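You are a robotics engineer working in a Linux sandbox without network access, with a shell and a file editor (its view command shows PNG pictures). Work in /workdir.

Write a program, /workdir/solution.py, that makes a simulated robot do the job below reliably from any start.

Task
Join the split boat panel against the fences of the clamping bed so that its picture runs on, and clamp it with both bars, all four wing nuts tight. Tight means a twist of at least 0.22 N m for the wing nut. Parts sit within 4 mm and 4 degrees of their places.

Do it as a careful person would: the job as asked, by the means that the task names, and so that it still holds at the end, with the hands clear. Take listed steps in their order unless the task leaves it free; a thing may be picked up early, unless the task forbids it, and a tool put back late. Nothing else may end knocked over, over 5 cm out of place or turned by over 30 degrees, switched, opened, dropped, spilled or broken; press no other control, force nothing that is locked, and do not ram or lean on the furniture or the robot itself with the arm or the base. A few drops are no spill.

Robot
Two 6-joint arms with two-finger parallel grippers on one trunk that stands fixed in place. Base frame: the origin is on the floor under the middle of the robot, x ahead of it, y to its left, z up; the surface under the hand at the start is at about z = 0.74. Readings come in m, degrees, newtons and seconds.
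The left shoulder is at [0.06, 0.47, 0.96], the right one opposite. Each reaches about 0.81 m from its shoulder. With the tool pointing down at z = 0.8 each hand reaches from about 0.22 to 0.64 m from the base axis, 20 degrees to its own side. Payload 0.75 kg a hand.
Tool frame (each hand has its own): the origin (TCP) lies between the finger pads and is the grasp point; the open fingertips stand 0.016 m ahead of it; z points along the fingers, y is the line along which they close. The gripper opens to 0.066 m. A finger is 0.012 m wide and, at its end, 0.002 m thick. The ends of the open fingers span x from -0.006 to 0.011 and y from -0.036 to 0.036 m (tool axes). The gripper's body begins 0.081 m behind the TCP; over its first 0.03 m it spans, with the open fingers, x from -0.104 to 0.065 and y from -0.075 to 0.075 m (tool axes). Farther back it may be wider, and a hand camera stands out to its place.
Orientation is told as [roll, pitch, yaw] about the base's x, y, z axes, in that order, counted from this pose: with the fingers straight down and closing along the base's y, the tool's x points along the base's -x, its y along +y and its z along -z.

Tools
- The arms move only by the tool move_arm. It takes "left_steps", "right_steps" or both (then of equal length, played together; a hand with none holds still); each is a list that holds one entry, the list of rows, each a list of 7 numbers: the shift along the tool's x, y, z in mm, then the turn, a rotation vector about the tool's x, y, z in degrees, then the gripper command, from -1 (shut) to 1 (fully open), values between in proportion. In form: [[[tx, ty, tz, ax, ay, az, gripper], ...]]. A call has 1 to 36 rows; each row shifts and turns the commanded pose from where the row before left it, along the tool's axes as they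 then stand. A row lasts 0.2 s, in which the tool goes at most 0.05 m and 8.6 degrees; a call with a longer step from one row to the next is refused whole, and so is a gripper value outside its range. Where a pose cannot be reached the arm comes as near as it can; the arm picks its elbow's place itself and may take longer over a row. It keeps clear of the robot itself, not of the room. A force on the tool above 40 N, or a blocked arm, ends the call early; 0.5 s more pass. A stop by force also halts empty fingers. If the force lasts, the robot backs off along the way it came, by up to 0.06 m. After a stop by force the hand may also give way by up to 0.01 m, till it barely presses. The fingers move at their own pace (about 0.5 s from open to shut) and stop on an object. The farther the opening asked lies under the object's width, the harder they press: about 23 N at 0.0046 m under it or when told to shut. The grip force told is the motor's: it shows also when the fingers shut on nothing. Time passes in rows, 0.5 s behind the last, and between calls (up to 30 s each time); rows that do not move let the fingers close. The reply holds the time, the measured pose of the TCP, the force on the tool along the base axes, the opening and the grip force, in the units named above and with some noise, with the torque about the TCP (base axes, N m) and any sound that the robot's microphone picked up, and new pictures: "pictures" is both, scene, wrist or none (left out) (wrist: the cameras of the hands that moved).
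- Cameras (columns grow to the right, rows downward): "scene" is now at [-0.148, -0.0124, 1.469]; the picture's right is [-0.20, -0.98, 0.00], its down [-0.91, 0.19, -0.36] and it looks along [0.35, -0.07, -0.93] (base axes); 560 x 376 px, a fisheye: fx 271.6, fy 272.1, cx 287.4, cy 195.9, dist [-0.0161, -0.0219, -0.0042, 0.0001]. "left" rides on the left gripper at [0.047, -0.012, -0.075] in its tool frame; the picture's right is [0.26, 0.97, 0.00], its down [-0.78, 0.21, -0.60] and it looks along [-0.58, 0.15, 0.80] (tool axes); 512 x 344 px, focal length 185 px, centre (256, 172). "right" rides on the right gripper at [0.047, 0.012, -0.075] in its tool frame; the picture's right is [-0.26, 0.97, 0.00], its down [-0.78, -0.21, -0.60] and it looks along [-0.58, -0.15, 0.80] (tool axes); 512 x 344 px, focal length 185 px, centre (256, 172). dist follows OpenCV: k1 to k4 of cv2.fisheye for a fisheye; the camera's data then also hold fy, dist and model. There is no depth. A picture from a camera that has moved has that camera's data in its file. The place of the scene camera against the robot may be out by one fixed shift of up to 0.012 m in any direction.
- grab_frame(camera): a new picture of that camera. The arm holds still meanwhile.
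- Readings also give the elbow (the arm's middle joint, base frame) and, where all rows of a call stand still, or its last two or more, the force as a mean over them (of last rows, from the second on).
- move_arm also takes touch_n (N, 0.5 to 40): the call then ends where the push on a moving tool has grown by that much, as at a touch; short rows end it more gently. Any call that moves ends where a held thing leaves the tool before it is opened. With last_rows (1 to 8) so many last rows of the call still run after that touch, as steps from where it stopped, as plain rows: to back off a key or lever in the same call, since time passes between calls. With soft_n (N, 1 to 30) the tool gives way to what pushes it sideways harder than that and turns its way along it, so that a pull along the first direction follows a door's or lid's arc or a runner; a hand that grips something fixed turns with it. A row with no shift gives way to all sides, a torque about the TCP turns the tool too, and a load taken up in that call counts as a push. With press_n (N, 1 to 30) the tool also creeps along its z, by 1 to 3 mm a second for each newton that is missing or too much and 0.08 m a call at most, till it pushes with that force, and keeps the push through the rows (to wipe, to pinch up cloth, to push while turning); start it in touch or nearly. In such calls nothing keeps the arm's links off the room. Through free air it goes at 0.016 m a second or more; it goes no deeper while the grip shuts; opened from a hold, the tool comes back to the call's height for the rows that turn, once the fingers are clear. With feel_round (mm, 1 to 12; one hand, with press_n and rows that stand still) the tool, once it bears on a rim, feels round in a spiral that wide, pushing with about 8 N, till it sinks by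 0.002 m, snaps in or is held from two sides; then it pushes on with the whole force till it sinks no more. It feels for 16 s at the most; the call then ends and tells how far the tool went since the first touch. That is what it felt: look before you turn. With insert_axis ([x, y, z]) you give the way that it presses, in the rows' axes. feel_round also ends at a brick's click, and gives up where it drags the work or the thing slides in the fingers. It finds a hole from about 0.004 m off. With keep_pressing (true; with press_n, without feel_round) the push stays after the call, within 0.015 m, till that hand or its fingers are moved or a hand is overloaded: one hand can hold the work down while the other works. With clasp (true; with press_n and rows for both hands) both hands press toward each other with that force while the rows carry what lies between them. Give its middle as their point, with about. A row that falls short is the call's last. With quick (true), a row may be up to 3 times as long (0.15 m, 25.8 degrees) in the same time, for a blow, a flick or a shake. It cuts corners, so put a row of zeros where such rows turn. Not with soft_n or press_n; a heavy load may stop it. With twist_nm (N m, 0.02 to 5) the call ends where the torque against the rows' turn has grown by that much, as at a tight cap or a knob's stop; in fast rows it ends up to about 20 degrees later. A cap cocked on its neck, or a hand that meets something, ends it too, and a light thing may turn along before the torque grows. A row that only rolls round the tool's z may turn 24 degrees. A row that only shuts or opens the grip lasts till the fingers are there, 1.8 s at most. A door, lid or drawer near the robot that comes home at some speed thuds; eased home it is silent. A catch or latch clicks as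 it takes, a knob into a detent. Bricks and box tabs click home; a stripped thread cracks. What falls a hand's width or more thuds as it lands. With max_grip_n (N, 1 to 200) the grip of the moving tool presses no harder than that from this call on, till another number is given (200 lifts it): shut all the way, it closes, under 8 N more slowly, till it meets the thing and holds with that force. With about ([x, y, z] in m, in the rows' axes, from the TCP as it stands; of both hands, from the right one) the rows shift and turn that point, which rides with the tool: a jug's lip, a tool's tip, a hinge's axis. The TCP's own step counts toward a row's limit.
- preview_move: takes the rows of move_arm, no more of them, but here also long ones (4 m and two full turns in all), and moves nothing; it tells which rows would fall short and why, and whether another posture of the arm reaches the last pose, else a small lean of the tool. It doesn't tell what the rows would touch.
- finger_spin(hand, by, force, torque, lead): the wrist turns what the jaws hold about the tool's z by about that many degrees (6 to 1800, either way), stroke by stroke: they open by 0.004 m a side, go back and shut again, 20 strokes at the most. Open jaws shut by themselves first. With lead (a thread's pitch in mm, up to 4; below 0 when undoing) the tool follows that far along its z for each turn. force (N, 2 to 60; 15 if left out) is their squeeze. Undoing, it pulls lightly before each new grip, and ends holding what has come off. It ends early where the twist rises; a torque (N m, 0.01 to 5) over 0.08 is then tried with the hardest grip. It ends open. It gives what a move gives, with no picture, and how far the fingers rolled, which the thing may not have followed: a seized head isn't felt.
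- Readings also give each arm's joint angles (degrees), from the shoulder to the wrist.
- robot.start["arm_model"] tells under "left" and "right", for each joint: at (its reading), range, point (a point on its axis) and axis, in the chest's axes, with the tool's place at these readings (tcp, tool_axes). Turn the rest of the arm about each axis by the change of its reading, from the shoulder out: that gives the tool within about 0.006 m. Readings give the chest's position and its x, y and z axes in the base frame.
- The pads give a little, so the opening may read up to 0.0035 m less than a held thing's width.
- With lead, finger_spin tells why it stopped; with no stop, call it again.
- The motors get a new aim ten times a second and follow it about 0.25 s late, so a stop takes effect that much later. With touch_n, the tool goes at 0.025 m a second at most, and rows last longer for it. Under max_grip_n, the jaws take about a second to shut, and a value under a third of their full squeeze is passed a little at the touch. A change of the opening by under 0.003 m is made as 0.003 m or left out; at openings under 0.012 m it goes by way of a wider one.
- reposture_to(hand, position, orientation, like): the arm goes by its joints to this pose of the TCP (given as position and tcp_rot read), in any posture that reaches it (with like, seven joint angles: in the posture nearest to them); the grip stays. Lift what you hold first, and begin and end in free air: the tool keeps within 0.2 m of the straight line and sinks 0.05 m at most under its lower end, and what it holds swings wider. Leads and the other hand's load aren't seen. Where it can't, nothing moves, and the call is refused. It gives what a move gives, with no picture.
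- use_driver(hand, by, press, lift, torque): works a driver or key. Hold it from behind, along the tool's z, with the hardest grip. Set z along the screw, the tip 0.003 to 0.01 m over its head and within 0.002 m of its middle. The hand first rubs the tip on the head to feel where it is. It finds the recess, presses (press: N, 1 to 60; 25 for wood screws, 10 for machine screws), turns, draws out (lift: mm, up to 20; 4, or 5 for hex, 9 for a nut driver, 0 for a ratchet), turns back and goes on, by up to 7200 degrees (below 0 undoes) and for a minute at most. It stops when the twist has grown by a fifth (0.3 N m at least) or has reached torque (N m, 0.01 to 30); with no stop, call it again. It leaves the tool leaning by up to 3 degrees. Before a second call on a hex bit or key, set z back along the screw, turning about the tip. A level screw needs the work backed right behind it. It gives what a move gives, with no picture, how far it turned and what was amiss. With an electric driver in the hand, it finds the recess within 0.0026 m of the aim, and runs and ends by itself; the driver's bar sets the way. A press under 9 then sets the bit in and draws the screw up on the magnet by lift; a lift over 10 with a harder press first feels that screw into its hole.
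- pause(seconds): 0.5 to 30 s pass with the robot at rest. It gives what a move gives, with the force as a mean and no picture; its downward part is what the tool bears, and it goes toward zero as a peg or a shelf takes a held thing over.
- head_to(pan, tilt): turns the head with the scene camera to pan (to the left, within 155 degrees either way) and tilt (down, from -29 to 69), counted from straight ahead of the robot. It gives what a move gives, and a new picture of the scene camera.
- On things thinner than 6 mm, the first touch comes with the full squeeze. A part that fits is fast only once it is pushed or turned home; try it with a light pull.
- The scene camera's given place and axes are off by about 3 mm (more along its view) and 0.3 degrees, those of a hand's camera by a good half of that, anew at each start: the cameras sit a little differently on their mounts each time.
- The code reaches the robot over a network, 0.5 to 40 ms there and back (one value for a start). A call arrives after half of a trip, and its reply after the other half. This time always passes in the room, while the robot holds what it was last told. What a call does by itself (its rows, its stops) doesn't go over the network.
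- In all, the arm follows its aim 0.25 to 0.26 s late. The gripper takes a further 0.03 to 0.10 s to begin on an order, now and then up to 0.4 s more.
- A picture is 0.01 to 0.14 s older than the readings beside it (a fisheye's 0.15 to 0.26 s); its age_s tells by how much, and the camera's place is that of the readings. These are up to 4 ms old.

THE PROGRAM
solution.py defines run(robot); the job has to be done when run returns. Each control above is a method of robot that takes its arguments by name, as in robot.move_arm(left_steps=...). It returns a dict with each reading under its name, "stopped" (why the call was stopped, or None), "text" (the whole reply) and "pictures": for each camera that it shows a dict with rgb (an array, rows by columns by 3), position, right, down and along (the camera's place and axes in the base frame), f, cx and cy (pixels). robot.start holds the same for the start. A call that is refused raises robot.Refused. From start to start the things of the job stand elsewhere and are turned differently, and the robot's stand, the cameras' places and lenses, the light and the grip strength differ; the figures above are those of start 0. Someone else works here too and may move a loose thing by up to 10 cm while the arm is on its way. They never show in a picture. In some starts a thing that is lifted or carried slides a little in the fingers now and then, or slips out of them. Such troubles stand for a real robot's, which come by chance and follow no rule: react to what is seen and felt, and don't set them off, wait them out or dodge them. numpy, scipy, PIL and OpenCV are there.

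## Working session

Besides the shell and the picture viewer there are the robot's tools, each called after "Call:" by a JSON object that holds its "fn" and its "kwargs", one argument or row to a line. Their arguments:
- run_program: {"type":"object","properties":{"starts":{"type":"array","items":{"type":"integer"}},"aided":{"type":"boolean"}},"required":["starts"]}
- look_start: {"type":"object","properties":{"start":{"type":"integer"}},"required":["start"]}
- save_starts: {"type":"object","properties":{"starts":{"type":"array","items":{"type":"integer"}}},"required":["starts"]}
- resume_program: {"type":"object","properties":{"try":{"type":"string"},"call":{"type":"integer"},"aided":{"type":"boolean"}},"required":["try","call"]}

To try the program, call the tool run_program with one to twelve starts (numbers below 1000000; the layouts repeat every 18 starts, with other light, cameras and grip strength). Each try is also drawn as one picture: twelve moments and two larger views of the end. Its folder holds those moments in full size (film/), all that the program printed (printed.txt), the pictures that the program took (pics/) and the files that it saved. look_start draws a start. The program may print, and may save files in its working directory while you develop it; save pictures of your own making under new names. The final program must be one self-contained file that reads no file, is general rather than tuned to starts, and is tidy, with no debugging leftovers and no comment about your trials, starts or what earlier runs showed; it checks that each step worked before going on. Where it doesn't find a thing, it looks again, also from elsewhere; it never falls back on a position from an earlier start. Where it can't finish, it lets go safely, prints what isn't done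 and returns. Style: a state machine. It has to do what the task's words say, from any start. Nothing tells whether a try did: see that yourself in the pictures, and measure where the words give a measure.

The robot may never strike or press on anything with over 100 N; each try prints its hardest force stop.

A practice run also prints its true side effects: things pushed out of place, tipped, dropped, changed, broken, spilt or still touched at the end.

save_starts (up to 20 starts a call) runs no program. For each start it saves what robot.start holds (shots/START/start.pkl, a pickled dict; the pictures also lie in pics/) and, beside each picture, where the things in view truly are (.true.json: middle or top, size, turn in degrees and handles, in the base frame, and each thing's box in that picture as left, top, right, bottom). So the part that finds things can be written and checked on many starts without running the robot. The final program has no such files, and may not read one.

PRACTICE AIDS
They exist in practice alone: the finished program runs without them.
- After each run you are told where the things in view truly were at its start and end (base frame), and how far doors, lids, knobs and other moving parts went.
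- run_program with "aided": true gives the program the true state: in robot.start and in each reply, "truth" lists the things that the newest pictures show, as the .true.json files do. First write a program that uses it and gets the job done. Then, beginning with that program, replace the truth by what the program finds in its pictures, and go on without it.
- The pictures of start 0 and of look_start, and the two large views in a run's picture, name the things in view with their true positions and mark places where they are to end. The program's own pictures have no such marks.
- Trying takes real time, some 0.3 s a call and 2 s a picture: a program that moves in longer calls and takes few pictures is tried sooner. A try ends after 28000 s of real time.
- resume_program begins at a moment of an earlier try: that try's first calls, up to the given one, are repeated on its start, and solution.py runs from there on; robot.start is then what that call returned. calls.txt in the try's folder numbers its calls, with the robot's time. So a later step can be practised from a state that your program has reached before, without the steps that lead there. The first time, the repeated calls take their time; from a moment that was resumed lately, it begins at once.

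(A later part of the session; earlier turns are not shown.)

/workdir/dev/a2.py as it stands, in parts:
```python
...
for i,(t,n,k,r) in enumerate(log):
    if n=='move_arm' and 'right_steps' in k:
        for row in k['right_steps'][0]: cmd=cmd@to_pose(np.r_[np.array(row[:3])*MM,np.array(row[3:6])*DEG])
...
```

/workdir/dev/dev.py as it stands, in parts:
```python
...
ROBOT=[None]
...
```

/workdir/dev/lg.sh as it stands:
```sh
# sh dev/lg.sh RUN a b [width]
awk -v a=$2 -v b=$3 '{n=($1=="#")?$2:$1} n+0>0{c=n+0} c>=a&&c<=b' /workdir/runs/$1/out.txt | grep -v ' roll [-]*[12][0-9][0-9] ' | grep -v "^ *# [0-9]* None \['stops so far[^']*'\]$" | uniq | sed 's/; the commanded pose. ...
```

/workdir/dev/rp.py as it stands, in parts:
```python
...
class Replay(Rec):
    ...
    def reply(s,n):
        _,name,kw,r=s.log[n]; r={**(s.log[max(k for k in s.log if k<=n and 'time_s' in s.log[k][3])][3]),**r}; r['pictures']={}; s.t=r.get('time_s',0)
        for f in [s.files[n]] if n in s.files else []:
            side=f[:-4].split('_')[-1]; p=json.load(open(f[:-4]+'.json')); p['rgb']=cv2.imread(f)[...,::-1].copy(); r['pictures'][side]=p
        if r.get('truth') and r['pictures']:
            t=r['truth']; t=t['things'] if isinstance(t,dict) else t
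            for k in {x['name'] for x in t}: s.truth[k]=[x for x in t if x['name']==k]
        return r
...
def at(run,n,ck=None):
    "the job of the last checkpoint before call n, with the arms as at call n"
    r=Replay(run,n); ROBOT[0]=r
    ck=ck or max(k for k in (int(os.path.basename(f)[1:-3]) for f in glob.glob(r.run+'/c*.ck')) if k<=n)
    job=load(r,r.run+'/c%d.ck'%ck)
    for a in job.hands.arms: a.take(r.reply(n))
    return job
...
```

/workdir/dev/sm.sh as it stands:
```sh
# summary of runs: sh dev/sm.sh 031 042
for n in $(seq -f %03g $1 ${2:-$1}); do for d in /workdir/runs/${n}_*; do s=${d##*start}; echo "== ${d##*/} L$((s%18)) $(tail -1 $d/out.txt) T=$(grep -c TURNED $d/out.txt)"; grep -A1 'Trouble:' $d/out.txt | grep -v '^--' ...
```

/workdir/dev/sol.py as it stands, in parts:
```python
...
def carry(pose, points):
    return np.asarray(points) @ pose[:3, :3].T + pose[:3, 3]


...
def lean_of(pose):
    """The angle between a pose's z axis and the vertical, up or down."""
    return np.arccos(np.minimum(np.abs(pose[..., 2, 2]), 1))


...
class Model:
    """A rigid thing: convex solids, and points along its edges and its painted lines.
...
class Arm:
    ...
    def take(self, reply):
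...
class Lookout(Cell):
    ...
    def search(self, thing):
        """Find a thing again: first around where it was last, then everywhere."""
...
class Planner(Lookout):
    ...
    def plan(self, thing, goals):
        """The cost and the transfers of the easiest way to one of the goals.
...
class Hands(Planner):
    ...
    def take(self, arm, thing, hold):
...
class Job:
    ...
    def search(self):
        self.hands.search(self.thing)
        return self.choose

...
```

Call:
{"fn": "run_program", "kwargs": {
  "starts": [126,127,130,131,132,133,135,137,138,141,142,153],
  "aided": true
}}

```text
start 126: the program ran to its end; ended at 1617 s after 958 calls; force stops 0; side effects: none; picture: runs/052_start126/film.png
truly, at the start (base frame, m): sun piece middle [0.474, -0.245, 0.762], turned 92.0 degrees; red sail piece middle [0.478, 0.266, 0.762], turned -90.0 degrees; white sail piece middle [0.478, -0.15, 0.762], turned -90.0 degrees; sprig piece middle [0.478, 0.352, 0.762], turned -90.0 degrees; clamping bar middle [0.318, 0.215, 0.762], turned -90.0 degrees; clamping bar middle [0.318, -0.105, 0.762], turned -90.0 degrees; wing nut middle [0.594, 0.426, 0.761], turned 48.0 degrees; wing nut middle [0.493, -0.329, 0.761], turned -166.0 degrees; wing nut middle [0.425, 0.469, 0.749], turned -86.0 degrees; wing nut middle [0.421, -0.339, 0.761], turned 8.0 degrees; clamp work board middle [0.443, 0.055, 0.749], turned -90.0 degrees; clamping bed middle [0.473, 0.055, 0.786], turned -90.0 degrees; blue work t-shirt middle [0.482, 0.602, 0.784], its own corners (two of the hem, then the upper outer ends) [[0.576, 0.61, 0.744], [0.472, 0.583, 0.742], [0.563, 0.731, 0.752], [0.551, 0.543, 0.741]], the middle of its top edge [0.372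, 0.634, 0.744], 12% lying open; clamp leaflet middle [0.736, 0.15, 0.873], turned -91.0 degrees
truly, at the end (base frame, m): sun piece middle [0.47, 0.117, 0.782], turned -91.0 degrees; red sail piece middle [0.47, 0.08, 0.782], turned -91.0 degrees; white sail piece middle [0.469, 0.036, 0.782], turned -91.0 degrees; sprig piece middle [0.467, -0.004, 0.782], turned -91.0 degrees; clamping bar middle [0.525, 0.057, 0.802], turned 89.0 degrees; clamping bar middle [0.414, 0.058, 0.802], turned -91.0 degrees; wing nut middle [0.526, 0.171, 0.824], turned -19.0 degrees; wing nut middle [0.523, -0.059, 0.824], turned 162.0 degrees; wing nut middle [0.416, 0.172, 0.824], turned -17.0 degrees; wing nut middle [0.413, -0.058, 0.824], turned 77.0 degrees; blue work t-shirt middle [0.482, 0.602, 0.783], its own corners (two of the hem, then the upper outer ends) [[0.576, 0.61, 0.743], [0.472, 0.583, 0.742], [0.563, 0.731, 0.752], [0.551, 0.543, 0.741]], the middle of its top edge [0.372, 0.634, 0.744], 12% lying open

start 127: the program ran to its end; ended at 1403 s after 796 calls; force stops 1, the hardest at 40 N; side effects: none; picture: runs/052_start127/film.png
truly, at the start (base frame, m): sun piece middle [0.478, -0.283, 0.762], turned -90.0 degrees; red sail piece middle [0.491, 0.189, 0.762], turned -88.0 degrees; white sail piece middle [0.478, -0.2, 0.762], turned -90.0 degrees; sprig piece middle [0.478, 0.302, 0.762], turned -90.0 degrees; clamping bar middle [0.318, 0.165, 0.762], turned -90.0 degrees; clamping bar middle [0.31, -0.134, 0.762], turned 83.0 degrees; wing nut middle [0.543, 0.39, 0.761], turned -70.0 degrees; wing nut middle [0.498, -0.376, 0.761], turned 169.0 degrees; wing nut middle [0.457, 0.386, 0.761], turned 77.0 degrees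; wing nut middle [0.336, -0.33, 0.761], turned -153.0 degrees; clamping bed middle [0.473, 0.005, 0.786], turned -90.0 degrees; clamp work board middle [0.443, 0.005, 0.749], turned -90.0 degrees; blue work t-shirt middle [0.482, 0.552, 0.784], its own corners (two of the hem, then the upper outer ends) [[0.576, 0.56, 0.744], [0.472, 0.533, 0.742], [0.563, 0.681, 0.752], [0.551, 0.493, 0.741]], the middle of its top edge [0.372, 0.584, 0.744], 12% lying open; clamp leaflet middle [0.751, -0.026, 0.873], turned -96.0 degrees
truly, at the end (base frame, m): sun piece middle [0.471, 0.063, 0.782], turned -90.0 degrees; red sail piece middle [0.47, 0.025, 0.782], turned -90.0 degrees; white sail piece middle [0.47, -0.019, 0.782], turned -90.0 degrees; sprig piece middle [0.469, -0.058, 0.782], turned -90.0 degrees; clamping bar middle [0.525, 0.002, 0.802], turned 89.0 degrees; clamping bar middle [0.415, 0.003, 0.802], turned -91.0 degrees; wing nut middle [0.527, 0.118, 0.824], turned 27.0 degrees; wing nut middle [0.417, 0.119, 0.824], turned -30.0 degrees; wing nut middle [0.414, -0.111, 0.824], turned -98.0 degrees; blue work t-shirt middle [0.482, 0.552, 0.784], its own corners (two of the hem, then the upper outer ends) [[0.576, 0.56, 0.744], [0.472, 0.533, 0.742], [0.563, 0.681, 0.752], [0.551, 0.493, 0.741]], the middle of its top edge [0.372, 0.584, 0.744], 12% lying open

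start 130: the program ran to its end; ended at 1540 s after 863 calls; force stops 1, the hardest at 40 N; side effects: none; picture: runs/052_start130/film.png
truly, at the start (base frame, m): sun piece middle [0.408, -0.391, 0.762], turned -3.0 degrees; red sail piece middle [0.428, 0.166, 0.762], turned -90.0 degrees; white sail piece middle [0.428, -0.25, 0.762], turned -90.0 degrees; sprig piece middle [0.428, 0.252, 0.762], turned -90.0 degrees; clamping bar middle [0.238, 0.171, 0.761], turned 108.0 degrees; clamping bar middle [0.268, -0.205, 0.762], turned -90.0 degrees; wing nut middle [0.483, 0.321, 0.761], turned 44.0 degrees; wing nut middle [0.505, -0.391, 0.761], turned 51.0 degrees; wing nut middle [0.297, 0.365, 0.75], turned -39.0 degrees; wing nut middle [0.329, -0.463, 0.747], turned -20.0 degrees; clamping bed middle [0.423, -0.045, 0.786], turned -90.0 degrees; clamp work board middle [0.394, -0.045, 0.749], turned -90.0 degrees; blue work t-shirt middle [0.432, 0.503, 0.784], its own corners (two of the hem, then the upper outer ends) [[0.526, 0.511, 0.744], [0.421, 0.484, 0.742], [0.513, 0.631, 0.752], [0.501, 0.443, 0.741]], the middle of its top edge [0.322, 0.534, 0.744], 12% lying open; clamp leaflet middle [0.686, 0.038, 0.873], turned -82.0 degrees
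truly, at the end (base frame, m): sun piece middle [0.423, 0.015, 0.782], turned -90.0 degrees; red sail piece middle [0.423, -0.022, 0.782], turned -90.0 degrees; white sail piece middle [0.423, -0.065, 0.782], turned -90.0 degrees; sprig piece middle [0.423, -0.104, 0.782], turned -90.0 degrees; clamping bar middle [0.479, -0.045, 0.802], turned 90.0 degrees; clamping bar middle [0.368, -0.044, 0.802], turned -90.0 degrees; wing nut middle [0.368, 0.071, 0.824], turned 145.0 degrees; wing nut middle [0.367, -0.159, 0.824], turned 61.0 degrees; wing nut middle [0.478, 0.071, 0.824], turned 119.0 degrees; wing nut middle [0.477, -0.159, 0.824], turned 67.0 degrees; blue work t-shirt middle [0.432, 0.503, 0.784], its own corners (two of the hem, then the upper outer ends) [[0.526, 0.511, 0.744], [0.421, 0.484, 0.742], [0.513, 0.631, 0.752], [0.501, 0.443, 0.741]], the middle of its top edge [0.322, 0.534, 0.744], 12% lying open

start 131: the program ran to its end; ended at 1527 s after 923 calls; force stops 0; side effects: none; picture: runs/052_start131/film.png
truly, at the start (base frame, m): sun piece middle [0.528, -0.433, 0.762], turned -90.0 degrees; red sail piece middle [0.528, 0.066, 0.762], turned -90.0 degrees; white sail piece middle [0.528, -0.35, 0.762], turned -90.0 degrees; sprig piece middle [0.528, 0.152, 0.762], turned -90.0 degrees; clamping bar middle [0.368, 0.015, 0.762], turned -90.0 degrees; clamping bar middle [0.368, -0.305, 0.762], turned -90.0 degrees; wing nut middle [0.592, 0.239, 0.761], turned -5.0 degrees; wing nut middle [0.63, -0.538, 0.761], turned 28.0 degrees; wing nut middle [0.393, 0.198, 0.761], turned 128.0 degrees; wing nut middle [0.44, -0.506, 0.761], turned -177.0 degrees; clamp work board middle [0.493, -0.145, 0.749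], turned -90.0 degrees; clamping bed middle [0.523, -0.145, 0.786], turned -90.0 degrees; blue work t-shirt middle [0.532, 0.402, 0.784], its own corners (two of the hem, then the upper outer ends) [[0.626, 0.41, 0.744], [0.522, 0.383, 0.742], [0.613, 0.531, 0.752], [0.601, 0.343, 0.741]], the middle of its top edge [0.422, 0.434, 0.744], 12% lying open
truly, at the end (base frame, m): sun piece middle [0.52, -0.087, 0.782], turned -91.0 degrees; red sail piece middle [0.519, -0.124, 0.782], turned -91.0 degrees; white sail piece middle [0.518, -0.167, 0.782], turned -91.0 degrees; sprig piece middle [0.518, -0.206, 0.782], turned -91.0 degrees; clamping bar middle [0.574, -0.148, 0.802], turned -91.0 degrees; clamping bar middle [0.464, -0.146, 0.802], turned -91.0 degrees; wing nut middle [0.576, -0.033, 0.824], turned 119.0 degrees; wing nut middle [0.572, -0.262, 0.824], turned 43.0 degrees; wing nut middle [0.466, -0.03, 0.824], turned -16.0 degrees; wing nut middle [0.462, -0.26, 0.824], turned 41.0 degrees; blue work t-shirt middle [0.532, 0.402, 0.784], its own corners (two of the hem, then the upper outer ends) [[0.626, 0.41, 0.744], [0.522, 0.383, 0.742], [0.613, 0.531, 0.752], [0.601, 0.343, 0.741]], the middle of its top edge [0.422, 0.434, 0.744], 12% lying open; folded work t-shirt middle [0.513, 0.746, 0.769], turned -89.0 degrees; folded work t-shirt middle [0.53, 0.751, 0.749], turned -91.0 degrees; clamp work board middle [0.489, -0.147, 0.749], turned -91.0 degrees; clamping bed middle [0.519, -0.146, 0.786], turned -91.0 degrees

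start 132: the program ran to its end; ended at 1712 s after 965 calls; force stops 0; side effects: none; picture: runs/052_start132/film.png
truly, at the start (base frame, m): sun piece middle [0.528, -0.334, 0.762], turned -90.0 degrees; red sail piece middle [0.497, 0.172, 0.762], turned -99.0 degrees; white sail piece middle [0.528, -0.25, 0.762], turned -90.0 degrees; sprig piece middle [0.528, 0.252, 0.762], turned -90.0 degrees; clamping bar middle [0.333, 0.159, 0.76], turned 104.0 degrees; clamping bar middle [0.368, -0.205, 0.762], turned -90.0 degrees; wing nut middle [0.571, 0.379, 0.748], turned 111.0 degrees; wing nut middle [0.531, -0.44, 0.761], turned -123.0 degrees; wing nut middle [0.468, 0.364, 0.75], turned -12.0 degrees; wing nut middle [0.43, -0.452, 0.75], turned -157.0 degrees; clamp work board middle [0.493, -0.045, 0.749], turned -90.0 degrees; clamping bed middle [0.523, -0.045, 0.786], turned -90.0 degrees; blue work t-shirt middle [0.532, 0.502, 0.784], its own corners (two of the hem, then the upper outer ends) [[0.626, 0.51, 0.744], [0.522, 0.483, 0.742], [0.613, 0.631, 0.752], [0.601, 0.443, 0.741]], the middle of its top edge [0.422, 0.534, 0.744], 12% lying open
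truly, at the end (base frame, m): sun piece middle [0.519, 0.017, 0.782], turned -89.0 degrees; red sail piece middle [0.519, -0.021, 0.782], turned -89.0 degrees; white sail piece middle [0.52, -0.064, 0.782], turned -89.0 degrees; sprig piece middle [0.52, -0.103, 0.782], turned -89.0 degrees; clamping bar middle [0.464, -0.045, 0.802], turned 90.0 degrees; clamping bar middle [0.575, -0.044, 0.802], turned 90.0 degrees; wing nut middle [0.463, 0.071, 0.824], turned 166.0 degrees; wing nut middle [0.465, -0.159, 0.824], turned -118.0 degrees; wing nut middle [0.573, 0.072, 0.824], turned -58.0 degrees; wing nut middle [0.575, -0.158, 0.824], turned 57.0 degrees; blue work t-shirt middle [0.532, 0.502, 0.784], its own corners (two of the hem, then the upper outer ends) [[0.626, 0.51, 0.744], [0.522, 0.483, 0.742], [0.613, 0.631, 0.752], [0.601, 0.443, 0.741]], the middle of its top edge [0.422, 0.534, 0.744], 12% lying open

start 133: the program ran to its end; ended at 1624 s after 904 calls; force stops 1, the hardest at 40 N; side effects: none; picture: runs/052_start133/film.png
truly, at the start (base frame, m): sun piece middle [0.528, -0.283, 0.762], turned -90.0 degrees; red sail piece middle [0.528, 0.216, 0.762], turned -90.0 degrees; white sail piece middle [0.528, -0.2, 0.762], turned -90.0 degrees; sprig piece middle [0.528, 0.302, 0.762], turned -90.0 degrees; clamping bar middle [0.314, 0.161, 0.753], turned 91.0 degrees; clamping bar middle [0.368, -0.155, 0.762], turned -90.0 degrees; wing nut middle [0.627, 0.359, 0.761], turned 106.0 degrees; wing nut middle [0.657, -0.371, 0.75], turned -149.0 degrees; wing nut middle [0.416, 0.399, 0.761], turned -48.0 degrees; wing nut middle [0.431, -0.379, 0.761], turned 111.0 degrees; clamp work board middle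 [0.493, 0.005, 0.749], turned -90.0 degrees; clamping bed middle [0.523, 0.005, 0.786], turned -90.0 degrees
truly, at the end (base frame, m): sun piece middle [0.518, 0.066, 0.782], turned -92.0 degrees; red sail piece middle [0.518, 0.029, 0.782], turned -92.0 degrees; white sail piece middle [0.516, -0.015, 0.782], turned -91.0 degrees; sprig piece middle [0.515, -0.054, 0.782], turned -91.0 degrees; clamping bar middle [0.462, 0.006, 0.802], turned -92.0 degrees; clamping bar middle [0.572, 0.004, 0.802], turned 88.0 degrees; wing nut middle [0.568, -0.111, 0.824], turned 54.0 degrees; wing nut middle [0.458, -0.108, 0.824], turned 66.0 degrees; blue work t-shirt middle [0.532, 0.552, 0.784], its own corners (two of the hem, then the upper outer ends) [[0.626, 0.56, 0.744], [0.522, 0.533, 0.742], [0.613, 0.681, 0.752], [0.601, 0.493, 0.741]], the middle of its top edge [0.422, 0.584, 0.744], 12% lying open

start 135: the program ran to its end; ended at 1696 s after 1027 calls; force stops 0; side effects: none; picture: runs/052_start135/film.png
truly, at the start (base frame, m): sun piece middle [0.628, -0.383, 0.762], turned -90.0 degrees; red sail piece middle [0.628, 0.116, 0.762], turned -90.0 degrees; white sail piece middle [0.628, -0.3, 0.762], turned -90.0 degrees; sprig piece middle [0.688, 0.231, 0.762], turned -84.0 degrees; clamping bar middle [0.458, 0.042, 0.762], turned 78.0 degrees; clamping bar middle [0.468, -0.255, 0.762], turned -90.0 degrees; wing nut middle [0.718, 0.334, 0.749], turned 180.0 degrees; wing nut middle [0.62, -0.451, 0.761], turned 36.0 degrees; wing nut middle [0.548, 0.32, 0.75], turned -122.0 degrees; folded work t-shirt middle [0.612, 0.796, 0.769], turned -89.0 degrees; folded work t-shirt middle [0.629, 0.801, 0.749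], turned -91.0 degrees; clamp work board middle [0.594, -0.095, 0.749], turned -90.0 degrees
truly, at the end (base frame, m): sun piece middle [0.617, -0.032, 0.782], turned -89.0 degrees; red sail piece middle [0.617, -0.069, 0.782], turned -89.0 degrees; white sail piece middle [0.617, -0.113, 0.782], turned -89.0 degrees; sprig piece middle [0.617, -0.153, 0.782], turned -89.0 degrees; clamping bar middle [0.672, -0.091, 0.802], turned 90.0 degrees; clamping bar middle [0.562, -0.092, 0.802], turned 90.0 degrees; wing nut middle [0.671, 0.024, 0.824], turned -16.0 degrees; wing nut middle [0.562, -0.206, 0.824], turned -120.0 degrees; wing nut middle [0.561, 0.024, 0.824], turned 27.0 degrees; blue work t-shirt middle [0.632, 0.453, 0.784], its own corners (two of the hem, then the upper outer ends) [[0.726, 0.461, 0.744], [0.621, 0.434, 0.742], [0.713, 0.581, 0.752], [0.701, 0.393, 0.741]], the middle of its top edge [0.522, 0.484, 0.744], 12% lying open

start 137: the program ran to its end; ended at 1596 s after 955 calls; force stops 1, the hardest at 40 N; side effects: none; picture: runs/052_start137/film.png
truly, at the start (base frame, m): sun piece middle [0.578, -0.283, 0.762], turned -90.0 degrees; red sail piece middle [0.596, 0.201, 0.762], turned 88.0 degrees; white sail piece middle [0.569, -0.204, 0.762], turned 85.0 degrees; sprig piece middle [0.578, 0.302, 0.762], turned -90.0 degrees; clamping bar middle [0.397, 0.14, 0.762], turned -90.0 degrees; clamping bar middle [0.418, -0.155, 0.762], turned -90.0 degrees; wing nut middle [0.613, 0.389, 0.761], turned 138.0 degrees; wing nut middle [0.622, -0.35, 0.761], turned -37.0 degrees; wing nut middle [0.542, 0.381, 0.761], turned 115.0 degrees; wing nut middle [0.548, -0.364, 0.761], turned -38.0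 degrees; clamp work board middle [0.543, 0.005, 0.749], turned -90.0 degrees; clamping bed middle [0.573, 0.005, 0.786], turned -90.0 degrees
truly, at the end (base frame, m): sun piece middle [0.57, 0.066, 0.782], turned -91.0 degrees; red sail piece middle [0.571, 0.029, 0.782], turned -91.0 degrees; white sail piece middle [0.569, -0.014, 0.782], turned -91.0 degrees; sprig piece middle [0.569, -0.053, 0.782], turned -91.0 degrees; clamping bar middle [0.516, 0.007, 0.802], turned 89.0 degrees; clamping bar middle [0.626, 0.004, 0.802], turned 89.0 degrees; wing nut middle [0.627, 0.119, 0.824], turned 165.0 degrees; wing nut middle [0.517, 0.121, 0.824], turned 165.0 degrees; blue work t-shirt middle [0.582, 0.552, 0.784], its own corners (two of the hem, then the upper outer ends) [[0.676, 0.56, 0.744], [0.572, 0.533, 0.742], [0.663, 0.681, 0.752], [0.651, 0.493, 0.741]], the middle of its top edge [0.472, 0.584, 0.744], 12% lying open

start 138: the program ran to its end; ended at 1514 s after 890 calls; force stops 0; side effects: none; picture: runs/052_start138/film.png
truly, at the start (base frame, m): sun piece middle [0.478, -0.383, 0.762], turned -90.0 degrees; red sail piece middle [0.478, 0.116, 0.762], turned -90.0 degrees; white sail piece middle [0.444, -0.309, 0.762], turned -99.0 degrees; sprig piece middle [0.583, 0.195, 0.762], turned 80.0 degrees; clamping bar middle [0.318, 0.065, 0.762], turned -90.0 degrees; clamping bar middle [0.267, -0.314, 0.753], turned -90.0 degrees; wing nut middle [0.589, 0.27, 0.761], turned 126.0 degrees; wing nut middle [0.532, -0.477, 0.761], turned -128.0 degrees; wing nut middle [0.431, 0.242, 0.761], turned 72.0 degrees; wing nut middle [0.451, -0.502, 0.75], turned 158.0 degrees; clamping bed middle [0.473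, -0.095, 0.786], turned -90.0 degrees; clamp work board middle [0.443, -0.095, 0.749], turned -90.0 degrees; clamp leaflet middle [0.72, -0.131, 0.873], turned -92.0 degrees; blue work t-shirt middle [0.482, 0.452, 0.784], its own corners (two of the hem, then the upper outer ends) [[0.576, 0.46, 0.744], [0.472, 0.433, 0.742], [0.563, 0.581, 0.752], [0.551, 0.393, 0.741]], the middle of its top edge [0.372, 0.484, 0.744], 12% lying open
truly, at the end (base frame, m): sun piece middle [0.47, -0.036, 0.782], turned -89.0 degrees; red sail piece middle [0.471, -0.074, 0.782], turned -89.0 degrees; white sail piece middle [0.472, -0.117, 0.782], turned -89.0 degrees; sprig piece middle [0.473, -0.156, 0.782], turned -89.0 degrees; clamping bar middle [0.526, -0.096, 0.802], turned -89.0 degrees; clamping bar middle [0.416, -0.098, 0.802], turned -89.0 degrees; wing nut middle [0.524, 0.02, 0.824], turned -74.0 degrees; wing nut middle [0.419, -0.213, 0.824], turned -125.0 degrees; wing nut middle [0.414, 0.017, 0.824], turned 151.0 degrees; wing nut middle [0.529, -0.21, 0.824], turned -134.0 degrees; blue work t-shirt middle [0.482, 0.452, 0.784], its own corners (two of the hem, then the upper outer ends) [[0.576, 0.46, 0.744], [0.472, 0.433, 0.742], [0.563, 0.581, 0.752], [0.551, 0.393, 0.741]], the middle of its top edge [0.372, 0.484, 0.744], 12% lying open; folded work t-shirt middle [0.463, 0.796, 0.769], turned -89.0 degrees; folded work t-shirt middle [0.48, 0.801, 0.749], turned -91.0 degrees

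start 141: the program ran to its end; ended at 1484 s after 882 calls; force stops 0; side effects: none; picture: runs/052_start141/film.png
truly, at the start (base frame, m): sun piece middle [0.586, -0.505, 0.762], turned 4.0 degrees; red sail piece middle [0.478, 0.066, 0.762], turned -90.0 degrees; white sail piece middle [0.421, -0.395, 0.762], turned 23.0 degrees; sprig piece middle [0.576, 0.172, 0.762], turned -108.0 degrees; clamping bar middle [0.319, 0.087, 0.762], turned 91.0 degrees; clamping bar middle [0.318, -0.305, 0.762], turned -90.0 degrees; wing nut middle [0.475, 0.27, 0.75], turned -169.0 degrees; wing nut middle [0.532, -0.367, 0.761], turned 41.0 degrees; wing nut middle [0.401, 0.218, 0.761], turned -31.0 degrees; wing nut middle [0.412, -0.535, 0.761], turned -179.0 degrees; clamping bed middle [0.473, -0.145, 0.786], turned -90.0 degrees; clamp work board middle [0.444, -0.145, 0.749], turned -90.0 degrees; blue work t-shirt middle [0.482, 0.403, 0.784], its own corners (two of the hem, then the upper outer ends) [[0.576, 0.411, 0.744], [0.471, 0.384, 0.742], [0.563, 0.531, 0.752], [0.551, 0.343, 0.741]], the middle of its top edge [0.372, 0.434, 0.744], 12% lying open; clamp leaflet middle [0.742, -0.124, 0.873], turned -82.0 degrees
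truly, at the end (base frame, m): sun piece middle [0.467, -0.084, 0.782], turned -90.0 degrees; red sail piece middle [0.468, -0.121, 0.782], turned -90.0 degrees; white sail piece middle [0.468, -0.165, 0.782], turned -90.0 degrees; sprig piece middle [0.468, -0.204, 0.782], turned -90.0 degrees; clamping bar middle [0.522, -0.144, 0.802], turned -90.0 degrees; clamping bar middle [0.412, -0.146, 0.802], turned -90.0 degrees; wing nut middle [0.522, -0.03, 0.824], turned -149.0 degrees; wing nut middle [0.414, -0.26, 0.824], turned -134.0 degrees; wing nut middle [0.412, -0.03, 0.824], turned -105.0 degrees; wing nut middle [0.524, -0.26, 0.824], turned 40.0 degrees; blue work t-shirt middle [0.482, 0.403, 0.784], its own corners (two of the hem, then the upper outer ends) [[0.576, 0.411, 0.744], [0.471, 0.384, 0.742], [0.563, 0.531, 0.752], [0.551, 0.343, 0.741]], the middle of its top edge [0.372, 0.434, 0.744], 12% lying open; folded work t-shirt middle [0.462, 0.746, 0.769], turned -89.0 degrees; folded work t-shirt middle [0.479, 0.751, 0.749], turned -91.0 degrees; clamping bed middle [0.468, -0.145, 0.786], turned -90.0 degrees; clamp work board middle [0.437, -0.144, 0.749], turned -90.0 degrees

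start 142: the program ran to its end; ended at 1735 s after 1046 calls; force stops 0; side effects: none; picture: runs/052_start142/film.png
truly, at the start (base frame, m): sun piece middle [0.58, -0.401, 0.762], turned 90.0 degrees; red sail piece middle [0.528, 0.116, 0.762], turned -90.0 degrees; white sail piece middle [0.517, -0.331, 0.762], turned -85.0 degrees; sprig piece middle [0.528, 0.202, 0.762], turned -90.0 degrees; clamping bar middle [0.368, 0.065, 0.762], turned -90.0 degrees; clamping bar middle [0.317, -0.236, 0.753], turned 88.0 degrees; wing nut middle [0.546, 0.328, 0.749], turned -35.0 degrees; wing nut middle [0.487, 0.278, 0.761], turned -157.0 degrees; wing nut middle [0.41, -0.445, 0.761], turned 54.0 degrees; clamping bed middle [0.523, -0.095, 0.786], turned -90.0 degrees; clamp work board middle [0.493, -0.095, 0.749], turned -90.0 degrees; blue work t-shirt middle [0.532, 0.452, 0.784], its own corners (two of the hem, then the upper outer ends) [[0.626, 0.46, 0.744], [0.522, 0.433, 0.742], [0.613, 0.581, 0.752], [0.601, 0.393, 0.741]], the middle of its top edge [0.422, 0.484, 0.744], 12% lying open
truly, at the end (base frame, m): sun piece middle [0.522, -0.034, 0.782], turned -90.0 degrees; red sail piece middle [0.522, -0.072, 0.782], turned -90.0 degrees; white sail piece middle [0.522, -0.115, 0.782], turned -90.0 degrees; sprig piece middle [0.522, -0.154, 0.782], turned -90.0 degrees; clamping bar middle [0.576, -0.095, 0.802], turned -91.0 degrees; clamping bar middle [0.466, -0.094, 0.802], turned 90.0 degrees; wing nut middle [0.576, 0.02, 0.824], turned -75.0 degrees; wing nut middle [0.576, -0.21, 0.824], turned -134.0 degrees; wing nut middle [0.466, 0.02, 0.824], turned -149.0 degrees; wing nut middle [0.466, -0.21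, 0.824], turned 47.0 degrees; blue work t-shirt middle [0.532, 0.452, 0.784], its own corners (two of the hem, then the upper outer ends) [[0.626, 0.46, 0.744], [0.522, 0.433, 0.742], [0.613, 0.581, 0.752], [0.601, 0.393, 0.741]], the middle of its top edge [0.422, 0.484, 0.744], 12% lying open; folded work t-shirt middle [0.513, 0.796, 0.769], turned -89.0 degrees

start 153: the program ran to its end; ended at 1803 s after 1018 calls; force stops 0; side effects: none; picture: runs/052_start153/film.png
truly, at the start (base frame, m): sun piece middle [0.628, -0.384, 0.762], turned -90.0 degrees; red sail piece middle [0.628, 0.116, 0.762], turned -90.0 degrees; white sail piece middle [0.628, -0.3, 0.762], turned -90.0 degrees; sprig piece middle [0.688, 0.23, 0.762], turned -84.0 degrees; clamping bar middle [0.458, 0.042, 0.762], turned 78.0 degrees; clamping bar middle [0.468, -0.255, 0.762], turned -90.0 degrees; wing nut middle [0.619, -0.452, 0.761], turned 36.0 degrees; wing nut middle [0.488, -0.459, 0.761], turned -105.0 degrees; folded work t-shirt middle [0.613, 0.796, 0.769], turned -89.0 degrees; folded work t-shirt middle [0.63, 0.801, 0.749], turned -91.0 degrees; clamp work board middle [0.593, -0.095, 0.749], turned -90.0 degrees; clamping bed middle [0.623, -0.095, 0.786], turned -90.0 degrees
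truly, at the end (base frame, m): sun piece middle [0.621, -0.034, 0.782], turned -89.0 degrees; red sail piece middle [0.62, -0.071, 0.782], turned -89.0 degrees; white sail piece middle [0.62, -0.114, 0.782], turned -90.0 degrees; sprig piece middle [0.62, -0.154, 0.782], turned -90.0 degrees; clamping bar middle [0.676, -0.094, 0.802], turned 90.0 degrees; clamping bar middle [0.565, -0.093, 0.802], turned 90.0 degrees; wing nut middle [0.675, 0.022, 0.824], turned -179.0 degrees; wing nut middle [0.565, -0.208, 0.824], turned 56.0 degrees; wing nut middle [0.565, 0.022, 0.824], turned 29.0 degrees; blue work t-shirt middle [0.632, 0.452, 0.784], its own corners (two of the hem, then the upper outer ends) [[0.726, 0.46, 0.744], [0.622, 0.433, 0.742], [0.713, 0.581, 0.752], [0.701, 0.393, 0.741]], the middle of its top edge [0.522, 0.484, 0.744], 12% lying open
```

```bash
cd /workdir; sh dev/sm.sh 52 | cut -c1-150; grep -n "passed its limit" runs/052_*/out.txt | cut -c1-110
```

```text
== 052_start126 L0 real 1973 cpu 156 T=10
   219 387 Trouble: the left arm was stopped: stopped in row 3 (left hand): the held thing left the tool; the commanded pose is now the measured one.
The panel is joined and clamped.
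 958  1617 END
== 052_start127 L1 real 1614 cpu 117 T=10
   591 1037 Trouble: the right arm was stopped: stopped in row 3 (right hand): the held thing left the tool; the commanded pose is now the measured on
   636 1113 Trouble: the right arm was stopped: stopped in row 3 (right hand): the force on the tool passed its limit at 40 N (the readings are from a
The panel is joined and clamped.
 796  1403 END
== 052_start130 L4 real 1756 cpu 141 T=10
   205 393 Trouble: no clear way for the left arm.
   280 530 Trouble: the right arm was held up on its way.
The panel is joined and clamped.
 863  1540 END
== 052_start131 L5 real 1788 cpu 133 T=10
   147 260 Trouble: the right arm was stopped: stopped in row 3 (right hand): the held thing left the tool; the commanded pose is now the measured one
   148 261 Trouble: the right arm was held up on its way.
   475 763 Trouble: the right arm was held up on its way.
The panel is joined and clamped.
 923  1527 END
== 052_start132 L6 real 1988 cpu 188 T=10
   107 222 Trouble: the left arm was held up on its way.
   147 285 Trouble: the white sail piece is not where it was.
   711 1306 Trouble: the right arm was held up on its way.
The panel is joined and clamped.
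 965  1712 END
== 052_start133 L7 real 1852 cpu 168 T=10
   339 637 Trouble: the left arm was stopped: stopped in row 3 (left hand): the held thing left the tool; the commanded pose is now the measured one.
   701 1271 Trouble: the wing nut is not where it was.
The panel is joined and clamped.
 904  1624 END
== 052_start135 L9 real 1919 cpu 131 T=10
   889 1477 Trouble: the fingers slip off a wing nut.
   916 1528 Trouble: the fingers slip off a wing nut.
The panel is joined and clamped.
1027  1696 END
== 052_start137 L11 real 1907 cpu 131 T=10
   241 430 Trouble: the right arm was held up on its way.
The panel is joined and clamped.
 955  1596 END
== 052_start138 L12 real 1824 cpu 141 T=10
The panel is joined and clamped.
 890  1514 END
== 052_start141 L15 real 1721 cpu 128 T=10
   680 1140 Trouble: the right arm was held up on its way.
The panel is joined and clamped.
 882  1484 END
== 052_start142 L16 real 1981 cpu 154 T=10
   462 746 Trouble: a wing nut is no longer on its stud.
   555 916 Trouble: the right arm was held up on its way.
The panel is joined and clamped.
1046  1735 END
== 052_start153 L9 real 2057 cpu 189 T=10
   704 1268 Trouble: the left arm was held up on its way.
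The panel is joined and clamped.
1018  1803 END
runs/052_start127/out.txt:393:   # 636 stopped in row 3 (right hand): the force on the tool passed its limit a
runs/052_start127/out.txt:394:Trouble: the right arm was stopped: stopped in row 3 (right hand): the force on 
runs/052_start130/out.txt:232:   # 388 stopped in row 4 (left hand): the force on the tool passed its limit at
runs/052_start133/out.txt:419:   # 646 stopped in row 4 (left hand): the force on the tool passed its limit at
runs/052_start137/out.txt:108:   # 241 stopped in row 3 (right hand): the force on the tool passed its limit a
```

```bash
cd /workdir; for x in "130 280" "131 475" "132 107" "132 711" "137 241" "141 680" "142 555" "153 704"; do set -- $x; echo "== $1"; sh dev/lg.sh 052_start$1 $(($2-8)) $2 200 | grep -v "settle\|register\|recover\|identify\|fits" | sed 's/TRUE.*//' | tail -4 | cut -c1-170; done
```

```text
== 130
 274 522 track clamping bar (-149.3,200.5,10.9|89.9/0.1) s0.65 n148 
 # 280 stopped in row 4 (right hand): the held thing left the tool
Trouble: the right arm was held up on its way.
== 131
 468 748 plan wing nut (3.9,-330.3,-0.1|90.9/0.7) 4.3 r w18 0>0 (-55.0,-115.0,69.0|-135.0/0.0)
 470 755 track wing nut (4.3,-330.1,1.0|90.9/0.4) s0.93 n124 
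 # 475 stopped in row 13 (right hand): the held thing left the tool
Trouble: the right arm was held up on its way.
== 132
 99 201 plan red sail piece (-27.6,215.6,10.4|-8.3/0.7) 11.8 l w43 30>29 (-70.0,-25.0,30.0|-30.0/0.0) ; r w43 20>20 (-4.8,2.6,30.0|0.0/0.0)
 102 214 track red sail piece (-29.6,216.6,10.0|-8.5/0.8) s0.73 n287 
 # 107 stopped in row 12 (left hand): the held thing left the tool
Trouble: the left arm was held up on its way.
== 132
 703 1293 plan wing nut (-1.1,-328.5,10.0|114.5/89.0) 10.4 r w42 38>25 (0.0,-330.0,3.8|-120.0/24.0) ; r w18 0>0 (55.0,-115.0,69.0|-120.0/0.0)
 705 1299 track wing nut (-0.6,-328.3,11.1|115.0/89.8) s0.92 n133 
 # 711 stopped in row 1 (right hand): the held thing left the tool
Trouble: the right arm was held up on its way.
== 137
 238 426 let go (-1.6,-89.6,35.0|-0.2/1.0)
 240 429 push sprig piece [0. 1. 0.] 28.7
 # 241 stopped in row 3 (right hand): the force on the tool passed its limit at 40 N (the readings are from after the stop)
Trouble: the right arm was held up on its way.
== 141
 672 1127 plan wing nut (2.7,-331.6,1.7|90.2/0.5) 4.3 r w18 0>0 (55.0,-115.0,69.0|-135.0/0.0)
 674 1131 track wing nut (2.6,-331.7,2.5|90.4/0.7) s0.90 n120 
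 # 680 stopped in row 12 (right hand): the held thing left the tool
Trouble: the right arm was held up on its way.
== 142
 547 903 plan wing nut (232.1,-386.8,-11.0|-21.8/0.8) 4.3 r w18 9>10 (-55.0,-115.0,69.0|-120.0/0.0)
 549 908 track wing nut (231.7,-388.0,-10.2|-22.6/0.6) s0.96 n131 
 # 555 stopped in row 5 (right hand): the held thing left the tool
Trouble: the right arm was held up on its way.
== 153
 697 1256 plan wing nut (-80.7,338.4,0.1|179.0/1.3) 5.1 l w18 9>9 (55.0,115.0,69.0|165.0/0.0)
 699 1260 track wing nut (-79.9,337.6,-0.2|179.3/0.9) s0.84 n115 
 # 704 stopped in row 6 (left hand): the held thing left the tool
Trouble: the left arm was held up on its way.
```

```bash
cd /workdir; sh dev/lg.sh 052_start137 230 246 150 | grep -v "register"; echo; sh dev/lg.sh 052_start142 440 500 210 | grep -v "settle\|register\|aimed" | head -24
```

```text
 234 421 settle [2.97 1.11 5.24] 1.0
 238 426 let go (-1.6,-89.6,35.0|-0.2/1.0)
 240 429 push sprig piece [0. 1. 0.] 28.7
 # 241 stopped in row 3 (right hand): the force on the tool passed its limit at 40 N (the readings are from after the stop)
Trouble: the right arm was held up on its way.
 241 430 recover s0.60 n245
 246 439 bench moved (-2.2,5.0,-0.4|-0.4/0.1) s0.54 n191 now [569.52 8.32] [0.571, 0.01, 0.786]

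 444 720 dip from [-53.94 112.67 74.02] asked 63.0 got [-53.43 113.49 70.93] F [-7.3 12.4 8.5] w 17.3
 445 723 guide asked (-53.4,113.5,67.9|-90.2/0.8) got (-54.8,110.3,71.1|-90.4/0.5) F [-9.5 11.7 1.7] tw -0.00
 446 724 dip from [-54.81 110.34 71.09] asked 78.1 got [-52.61 110.17 77.99] F [ 0.8 -2.7 -5.7] w 17.3
 450 728 grip change [-0.27 0.18 0.51 -0.13 -0.45 0.27] s0.70 n84 w 17.3 (-53.6,115.5,76.8|-30.2/0.8) TRUE (134,-417,0|159/0) (-52,114,87|-32/2) (-117,-348,9|53/90)
 455 734 dip from [-52.14 113.01 74.71] asked 63.0 got [-51.28 113.61 70.45] F [-4.7 8. 9. ] w 17.3
 456 736 guide asked (-51.3,113.6,67.4|-90.0/0.9) got (-52.4,108.4,70.5|-89.7/1.3) F [-10.3 10.1 4. ] tw 0.02
 457 737 dip from [-52.4 108.4 70.47] asked 77.5 got [-49.88 110.79 71.67] F [ 1. 0.2 -6.6] w 17.3
 458 738 dip from [-49.88 110.79 71.67] asked 70.5 got [-48.71 109.22 70.19] F [-10.4 13.6 6.6] w 17.3
 458 738 let go (-48.7,109.2,70.2|-89.8/1.1)
Trouble: a wing nut is no longer on its stud.
 462 746 recover s0.18 n22
 465 753 bench moved (-0.4,0.9,-0.1|0.4/0.2) s0.59 n196 now [428.44 -90.51] [0.428, -0.093, 0.786]
 473 766 identify win(-49.7,107.9,66.2|87.9/38.3)
 475 772 track sun piece (0.5,64.5,30.0|0.1/0.0) s0.69 n123 TRUE (1,61,30|-91/0)
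 475 772 track red sail piece (0.2,22.4,30.1|-0.6/0.0) s0.68 n176 TRUE (1,24,30|-91/0)
 475 772 track white sail piece (0.1,-20.3,30.0|0.2/0.0) s0.73 n150 TRUE (0,-20,30|-91/0)
 475 772 TRACK FAILED sprig piece (0.4,-60.7,30.0|0.4/0.0) s0.82 n37 TRUE (0,-59,30|-91/0)
 477 776 track sprig piece (0.3,-61.0,30.0|0.3/0.0) s0.66 n120 TRUE (0,-59,30|-91/0)
 477 776 plan wing nut (123.1,432.3,-2.0|-37.2/98.5) 11.2 l w42 28>46 (0.0,330.0,3.8|-60.0/24.0) ; l w18 0>0 (-55.0,115.0,69.0|-30.0/0.0)
 477 776 plan wing nut (-49.7,107.9,66.2|87.9/38.3) 5.9 r w18 45>10 (-55.0,115.0,69.0|30.0/0.0)
 481 783 identify win(-50.1,108.2,66.0|88.0/38.1)
 481 783 plan wing nut (123.1,432.3,-2.0|-37.2/98.5) 11.2 l w42 28>46 (0.0,330.0,3.8|-60.0/24.0) ; l w18 0>0 (-55.0,115.0,69.0|-30.0/0.0)
 481 783 plan wing nut (-50.1,108.2,66.0|88.0/38.1) 5.9 r w18 44>10 (-55.0,115.0,69.0|30.0/0.0)
 484 793 track wing nut (-50.0,108.6,66.9|87.9/38.2) s0.84 n118 TRUE (118,423,-3|-35/90) (-43,105,75|-93/38) (-117,-348,9|53/90)
```

```bash
cd /workdir; sh dev/lg.sh 052_start127 630 637 150 | sed 's/TRUE.*//'; echo; sh dev/lg.sh 052_start130 384 390 150| sed 's/TRUE.*//' ; echo;  sh dev/lg.sh 052_start133 642 648 150| sed 's/TRUE.*//'; echo; awk '$1+0>=874 && $1+0<=917' runs/052_start135/out.txt | sed 's/TRUE.*//; s/  */ /g'| cut -c1-110
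```

```text
 631 1105 aimed [-0.6 -0.87 0.41]
 632 1106 dip from [ 55.16 -115.28 68.41] asked 63.0 got [ 55.55 -115.44 68.03] F [-16.6 -11.9 -3.3] w 17.3
 633 1108 guide asked (55.6,-115.4,65.0|135.0/2.4) got (56.6,-114.4,68.4|135.7/2.8) F [-19.8 -16.2 -7.7] tw 0.08
 634 1110 dip from [ 56.63 -114.44 68.41] asked 75.4 got [ 57.02 -112.34 74.36] F [ 16.6 16.1 -10.6] w 17.2
 # 636 stopped in row 3 (right hand): the force on the tool passed its limit at 40 N (the readings are from after the stop)
Trouble: the right arm was stopped: stopped in row 3 (right hand): the force on the tool passed its limit at 40 N (the readings are from after the sto
 636 1113 recover s0.43 n55

 387 702 aimed [-0.44 -0.48 -0.12]
 # 388 stopped in row 4 (left hand): the force on the tool passed its limit at 40 N (the readings are from after the stop)
 388 704 dip from [-54.51 113.66 76.15] asked 63.0 got [-55.47 115.47 70.28] F [-0.7 1.4 -1.3] w 17.5
 389 706 guide asked (-55.5,115.5,67.3|-89.7/0.3) got (-55.2,115.5,69.1|-89.4/0.3) F [ 8. -10.9 -2. ] tw 0.06
 390 707 dip from [-55.18 115.54 69.13] asked 76.1 got [-55.23 115.55 69.02] F [ 7.1 -10.3 -8. ] w 17.5

 645 1172 aimed [ 0.8 1.5 -1.01]
 # 646 stopped in row 4 (left hand): the force on the tool passed its limit at 40 N (the readings are from after the stop)
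 646 1174 dip from [ 57.43 114. 72.68] asked 63.0 got [ 56.34 115.13 67.89] F [-0.4 0.4 -0.3] w 17.0
 647 1176 guide asked (56.3,115.1,64.9|165.1/0.9) got (56.7,114.3,67.8|165.2/0.8) F [ 13.6 -12.5 -1.3] tw -0.04
 648 1177 dip from [ 56.72 114.33 67.75] asked 74.8 got [ 56.61 114.28 67.85] F [10.2 -8.5 -8.3] w 17.0

 877 1449 roll 222 -> 109.8 lead 1.1 tw 0.07 [ 55.06 -115.95 70.94] w 28.5
 878 1451 roll -222 -> -110.3 lead -0.8 tw -0.01 [ 54.88 -116.26 70.64] w 55.8
 880 1454 roll 222 -> 110.2 lead 0.7 tw 0.06 [ 53.94 -115.47 70.65] w 28.1
 881 1457 roll -222 -> -110.3 lead -0.8 tw 0.01 [ 53.93 -116.19 70.15] w 55.8
 883 1464 roll 222 -> 110.3 lead 0.3 tw 0.11 [ 52.29 -114.76 68.56] w 28.1
 884 1467 roll -222 -> -110.3 lead -1.1 tw -0.00 [ 51.98 -115.83 68.67] w 56.2
 888 1476 roll 221 -> 109.7 lead 1.1 tw 0.25 [ 46.11 -106.16 65.94] w 28.5
 889 1477 roll -21 -> 90.8 lead -1.0 tw -0.03 [ 47.58 -109.31 65.85] w 28.5
 889 1477 recover s0.92 n120
 893 1481 bench moved (1.5,-3.0,-1.1|-0.1/0.2) s0.54 n172 now [458.62 -52.89] [0.462, -0.049, 0.786]
 896 1489 register [-0.86 3.17 -0.09 0.05 0.13 0.55] s0.51 n209
 896 1489 wings (55.7,113.6,64.5|82.4/0.5) s0.87 lean 7 left 
 899 1493 settle [-0.73 0.38 -0.9 ] 0.4
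 900 1494 settle [-0.56 -0.08 0.34] 0.2
 902 1498 roll 232 -> 110.9 lead 0.3 tw 0.12 [ 55.49 115.42 68.54] w 28.1
 903 1501 roll -222 -> -110.3 lead -0.5 tw -0.04 [ 53.98 115.45 69.36] w 56.2
 905 1512 roll 222 -> 109.8 lead 1.1 tw 0.20 [ 53.28 113.25 74.02] w 28.9
 906 1514 roll -222 -> -110.5 lead -0.5 tw -0.02 [ 53.67 114.07 73.62] w 55.8
 908 1521 roll 222 -> 8.3 lead -0.0 tw -0.04 [ 55.2 112.37 77.67] w 27.7
 915 1528 roll 4 -> 11.7 lead 0.3 tw 0.07 [ 62.11 113.86 79.14] w 22.6
 916 1528 roll -21 -> -8.3 lead -0.8 tw -0.02 [ 61.29 112.91 77.03] w 27.7
 916 1528 recover s0.38 n41
```

```bash
cd /workdir/dev; sh lg.sh 052_start137 222 234 150 | grep -v "register"; cat > /tmp/s.py <<'E'
from rp import *
import dev; dev.VERBOSE=False
job=at('052_start137',226); h=job.hands; arm=h.arms[1]; r=ROBOT[0]
for k in range(226,244):
    rep=r.reply(k); arm.take(rep); kw=r.log[k][2]; rows=np.array(kw.get('right_steps',[[[0]*7]])[0])
    print(k,r.log[k][1][:4],len(rows),rows[:,:3].sum(0).round(1),'%.2f'%rows[-1,6],carry(arm.pose,FINGERTIPS).round(4)/MM,'w %.1f'%(arm.width/MM),arm.force,(arm.q/DEG).round(1)[:3])
E
python3 - < /tmp/s.py | cut -c1-200
```

```text
 222 407 settle [ 0.33 1.2 -0.71] 0.3
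 224 409 settle [ 0.28 -0.16 2.71] 0.3
 228 414 grip change [ 2.02 -0.48 2.53 0.64 -3.11 -0.69] s0.60 n245 w 40.3 (-2.3,-87.0,58.4|0.9/3.2) TRUE (-3,-85,58|-89/3)
 229 415 settle [ 0.23 -0.34 0.93] 0.3
 234 421 settle [2.97 1.11 5.24] 1.0
226 move 3 [ 15.    0.  -33.9] -1.00 [-82.8  -2.4  80.7] w 40.5 [ 0.3  0.7 -5.9] [54.1 62.5 29.6]
227 move 8 [25.4 95.2 72.1] -1.00 [-22.  -87.6  60. ] w 40.3 [2.  2.9 2.2] [43.9 53.8 50.7]
228 grab 1 [0 0 0] 0.00 [-22.  -87.6  60. ] w 40.3 [2.  2.9 2.2] [43.9 53.8 50.7]
229 move 4 [  3.1  -6.4 -11.6] -1.00 [-24.4 -88.6  43.4] w 40.3 [14.5 14.4 -4.1] [44.9 53.3 55.8]
230 move 4 [-22.    3.5  32. ] -1.00 [-21.8 -86.7  40.1] w 40.3 [2.9 0.9 6.9] [45.  53.4 56.6]
231 move 3 [-0.9 -0.6  1.1] -1.00 [-21.1 -86.8  39.5] w 40.3 [-6.  -7.1  6.3] [44.9 53.9 55.8]
232 move 3 [-7.   1.9  5. ] -1.00 [-20.6 -86.8  39. ] w 40.3 [14.5 12.3 12.6] [44.9 53.9 55.9]
233 move 3 [-4.5  1.4  2.3] -1.00 [-21.1 -87.   39. ] w 40.3 [ 8.3  5.2 10.8] [45.  53.6 56.4]
234 move 3 [-3.5  0.7  2.5] -1.00 [-21.4 -87.   38.9] w 40.3 [15.6 10.9 13.1] [45.  53.7 56.4]
235 move 6 [-5.7 -0.   8.9] -1.00 [-21.3 -87.   38.8] w 40.3 [16.3 12.7 20.9] [44.9 53.5 56.8]
236 move 1 [0. 0. 0.] 0.43 [-21.9 -87.7  37.4] w 46.7 [ 6.6  1.9 17.7] [44.9 53.7 56.5]
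237 move 1 [0. 0. 0.] -1.00 [-21.  -89.8  36.9] w 40.5 [-0.4 -6.  17. ] [44.7 53.7 56.6]
238 move 3 [15.7  1.2 -7.8] -1.00 [-21.3 -89.9  35.8] w 40.5 [-11.4 -11.7  12.9] [44.5 54.9 54. ]
239 move 1 [0. 0. 0.] 0.52 [-21.4 -89.8  36.8] w 50.5 [-9.6 -9.5 -0.7] [44.6 54.9 53.8]
240 move 3 [ 11.   -3.2 -57.6] 0.52 [-42.4 -93.5  51.8] w 50.5 [11.6 11.5 -4.4] [45.8 48.6 63.4]
241 move 12 [60.9 53.3 35.3] -1.00 [ -38.8 -111.3   54.3] w 0.0 [-8.  -8.5 -0.7] [44.4 47.5 64.8]
242 move 3 [  5.9  -1.1 -45.4] -1.00 [ -50.7 -109.7   82.5] w 0.0 [11.5 11.8 -4.6] [45.4 43.9 65.8]
243 move 13 [  83.7  436.2 -130.3] -1.00 [-213.  -470.2  243.1] w 0.0 [9.5 0.5 1.2] [  0.  -10.5 111.1]
```

```bash
cd /workdir/dev; cat > /tmp/s.py <<'E'
from rp import *
import dev,re; dev.VERBOSE=False
studs=Model(BED.solids[3:],spacing=50)
for d in sorted(glob.glob('/workdir/runs/049_*')+glob.glob('/workdir/runs/052_*')):
    run=os.path.basename(d); plan=None; out=[]
    for l in open(d+'/out.txt'):
        if ' plan ' in l: plan=l
        if 'let go' in l and 'piece' in plan and ';' not in plan:
            n=int(l.split()[0]); side=re.search(r' ([lr]) (skew )?w',plan)[1]
            job=at(run,n); arm=job.hands.arms[side=='r']; name=plan.split()[3]
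            room=arm.room(arm.q,[(studs,ORIGIN)]); z=float(re.search(r',([\d.]+)\|',l)[1]); t=carry(arm.pose,FINGERTIPS)/MM
            if room<7*MM or z>32.5: out.append('%s %s y%s room %.0f z %.0f tip x %.0f lean %.0f'%(name,side,re.findall(r',(-?[\d.]+),30.0',plan)[-1],room/MM,z,t[0],lean_of(arm.pose)/DEG))
    print(run,int(run.split('start')[1])%18,' | '.join(out))
E
python3 - < /tmp/s.py | cut -c1-200
```

```text
049_start108 0 
049_start109 1 
049_start111 3 
049_start112 4 sun r y50.5 room 24 z 33 tip x -2 lean 11
049_start113 5 
049_start114 6 
049_start117 9 sprig r y-87.9 room 1 z 31 tip x 1 lean 32
049_start118 10 
049_start120 12 
049_start125 17 sprig r y-87.9 room -0 z 33 tip x -16 lean 20
049_start96 6 
049_start99 9 
052_start126 0 
052_start127 1 
052_start130 4 
052_start131 5 
052_start132 6 
052_start133 7 red l y2.6 room 30 z 33 tip x 1 lean 30 | sprig r y-80.9 room 5 z 28 tip x -18 lean 10
052_start135 9 
052_start137 11 sprig r y-87.9 room 0 z 35 tip x -21 lean 22
052_start138 12 
052_start141 15 
052_start142 16 
052_start153 9 
```

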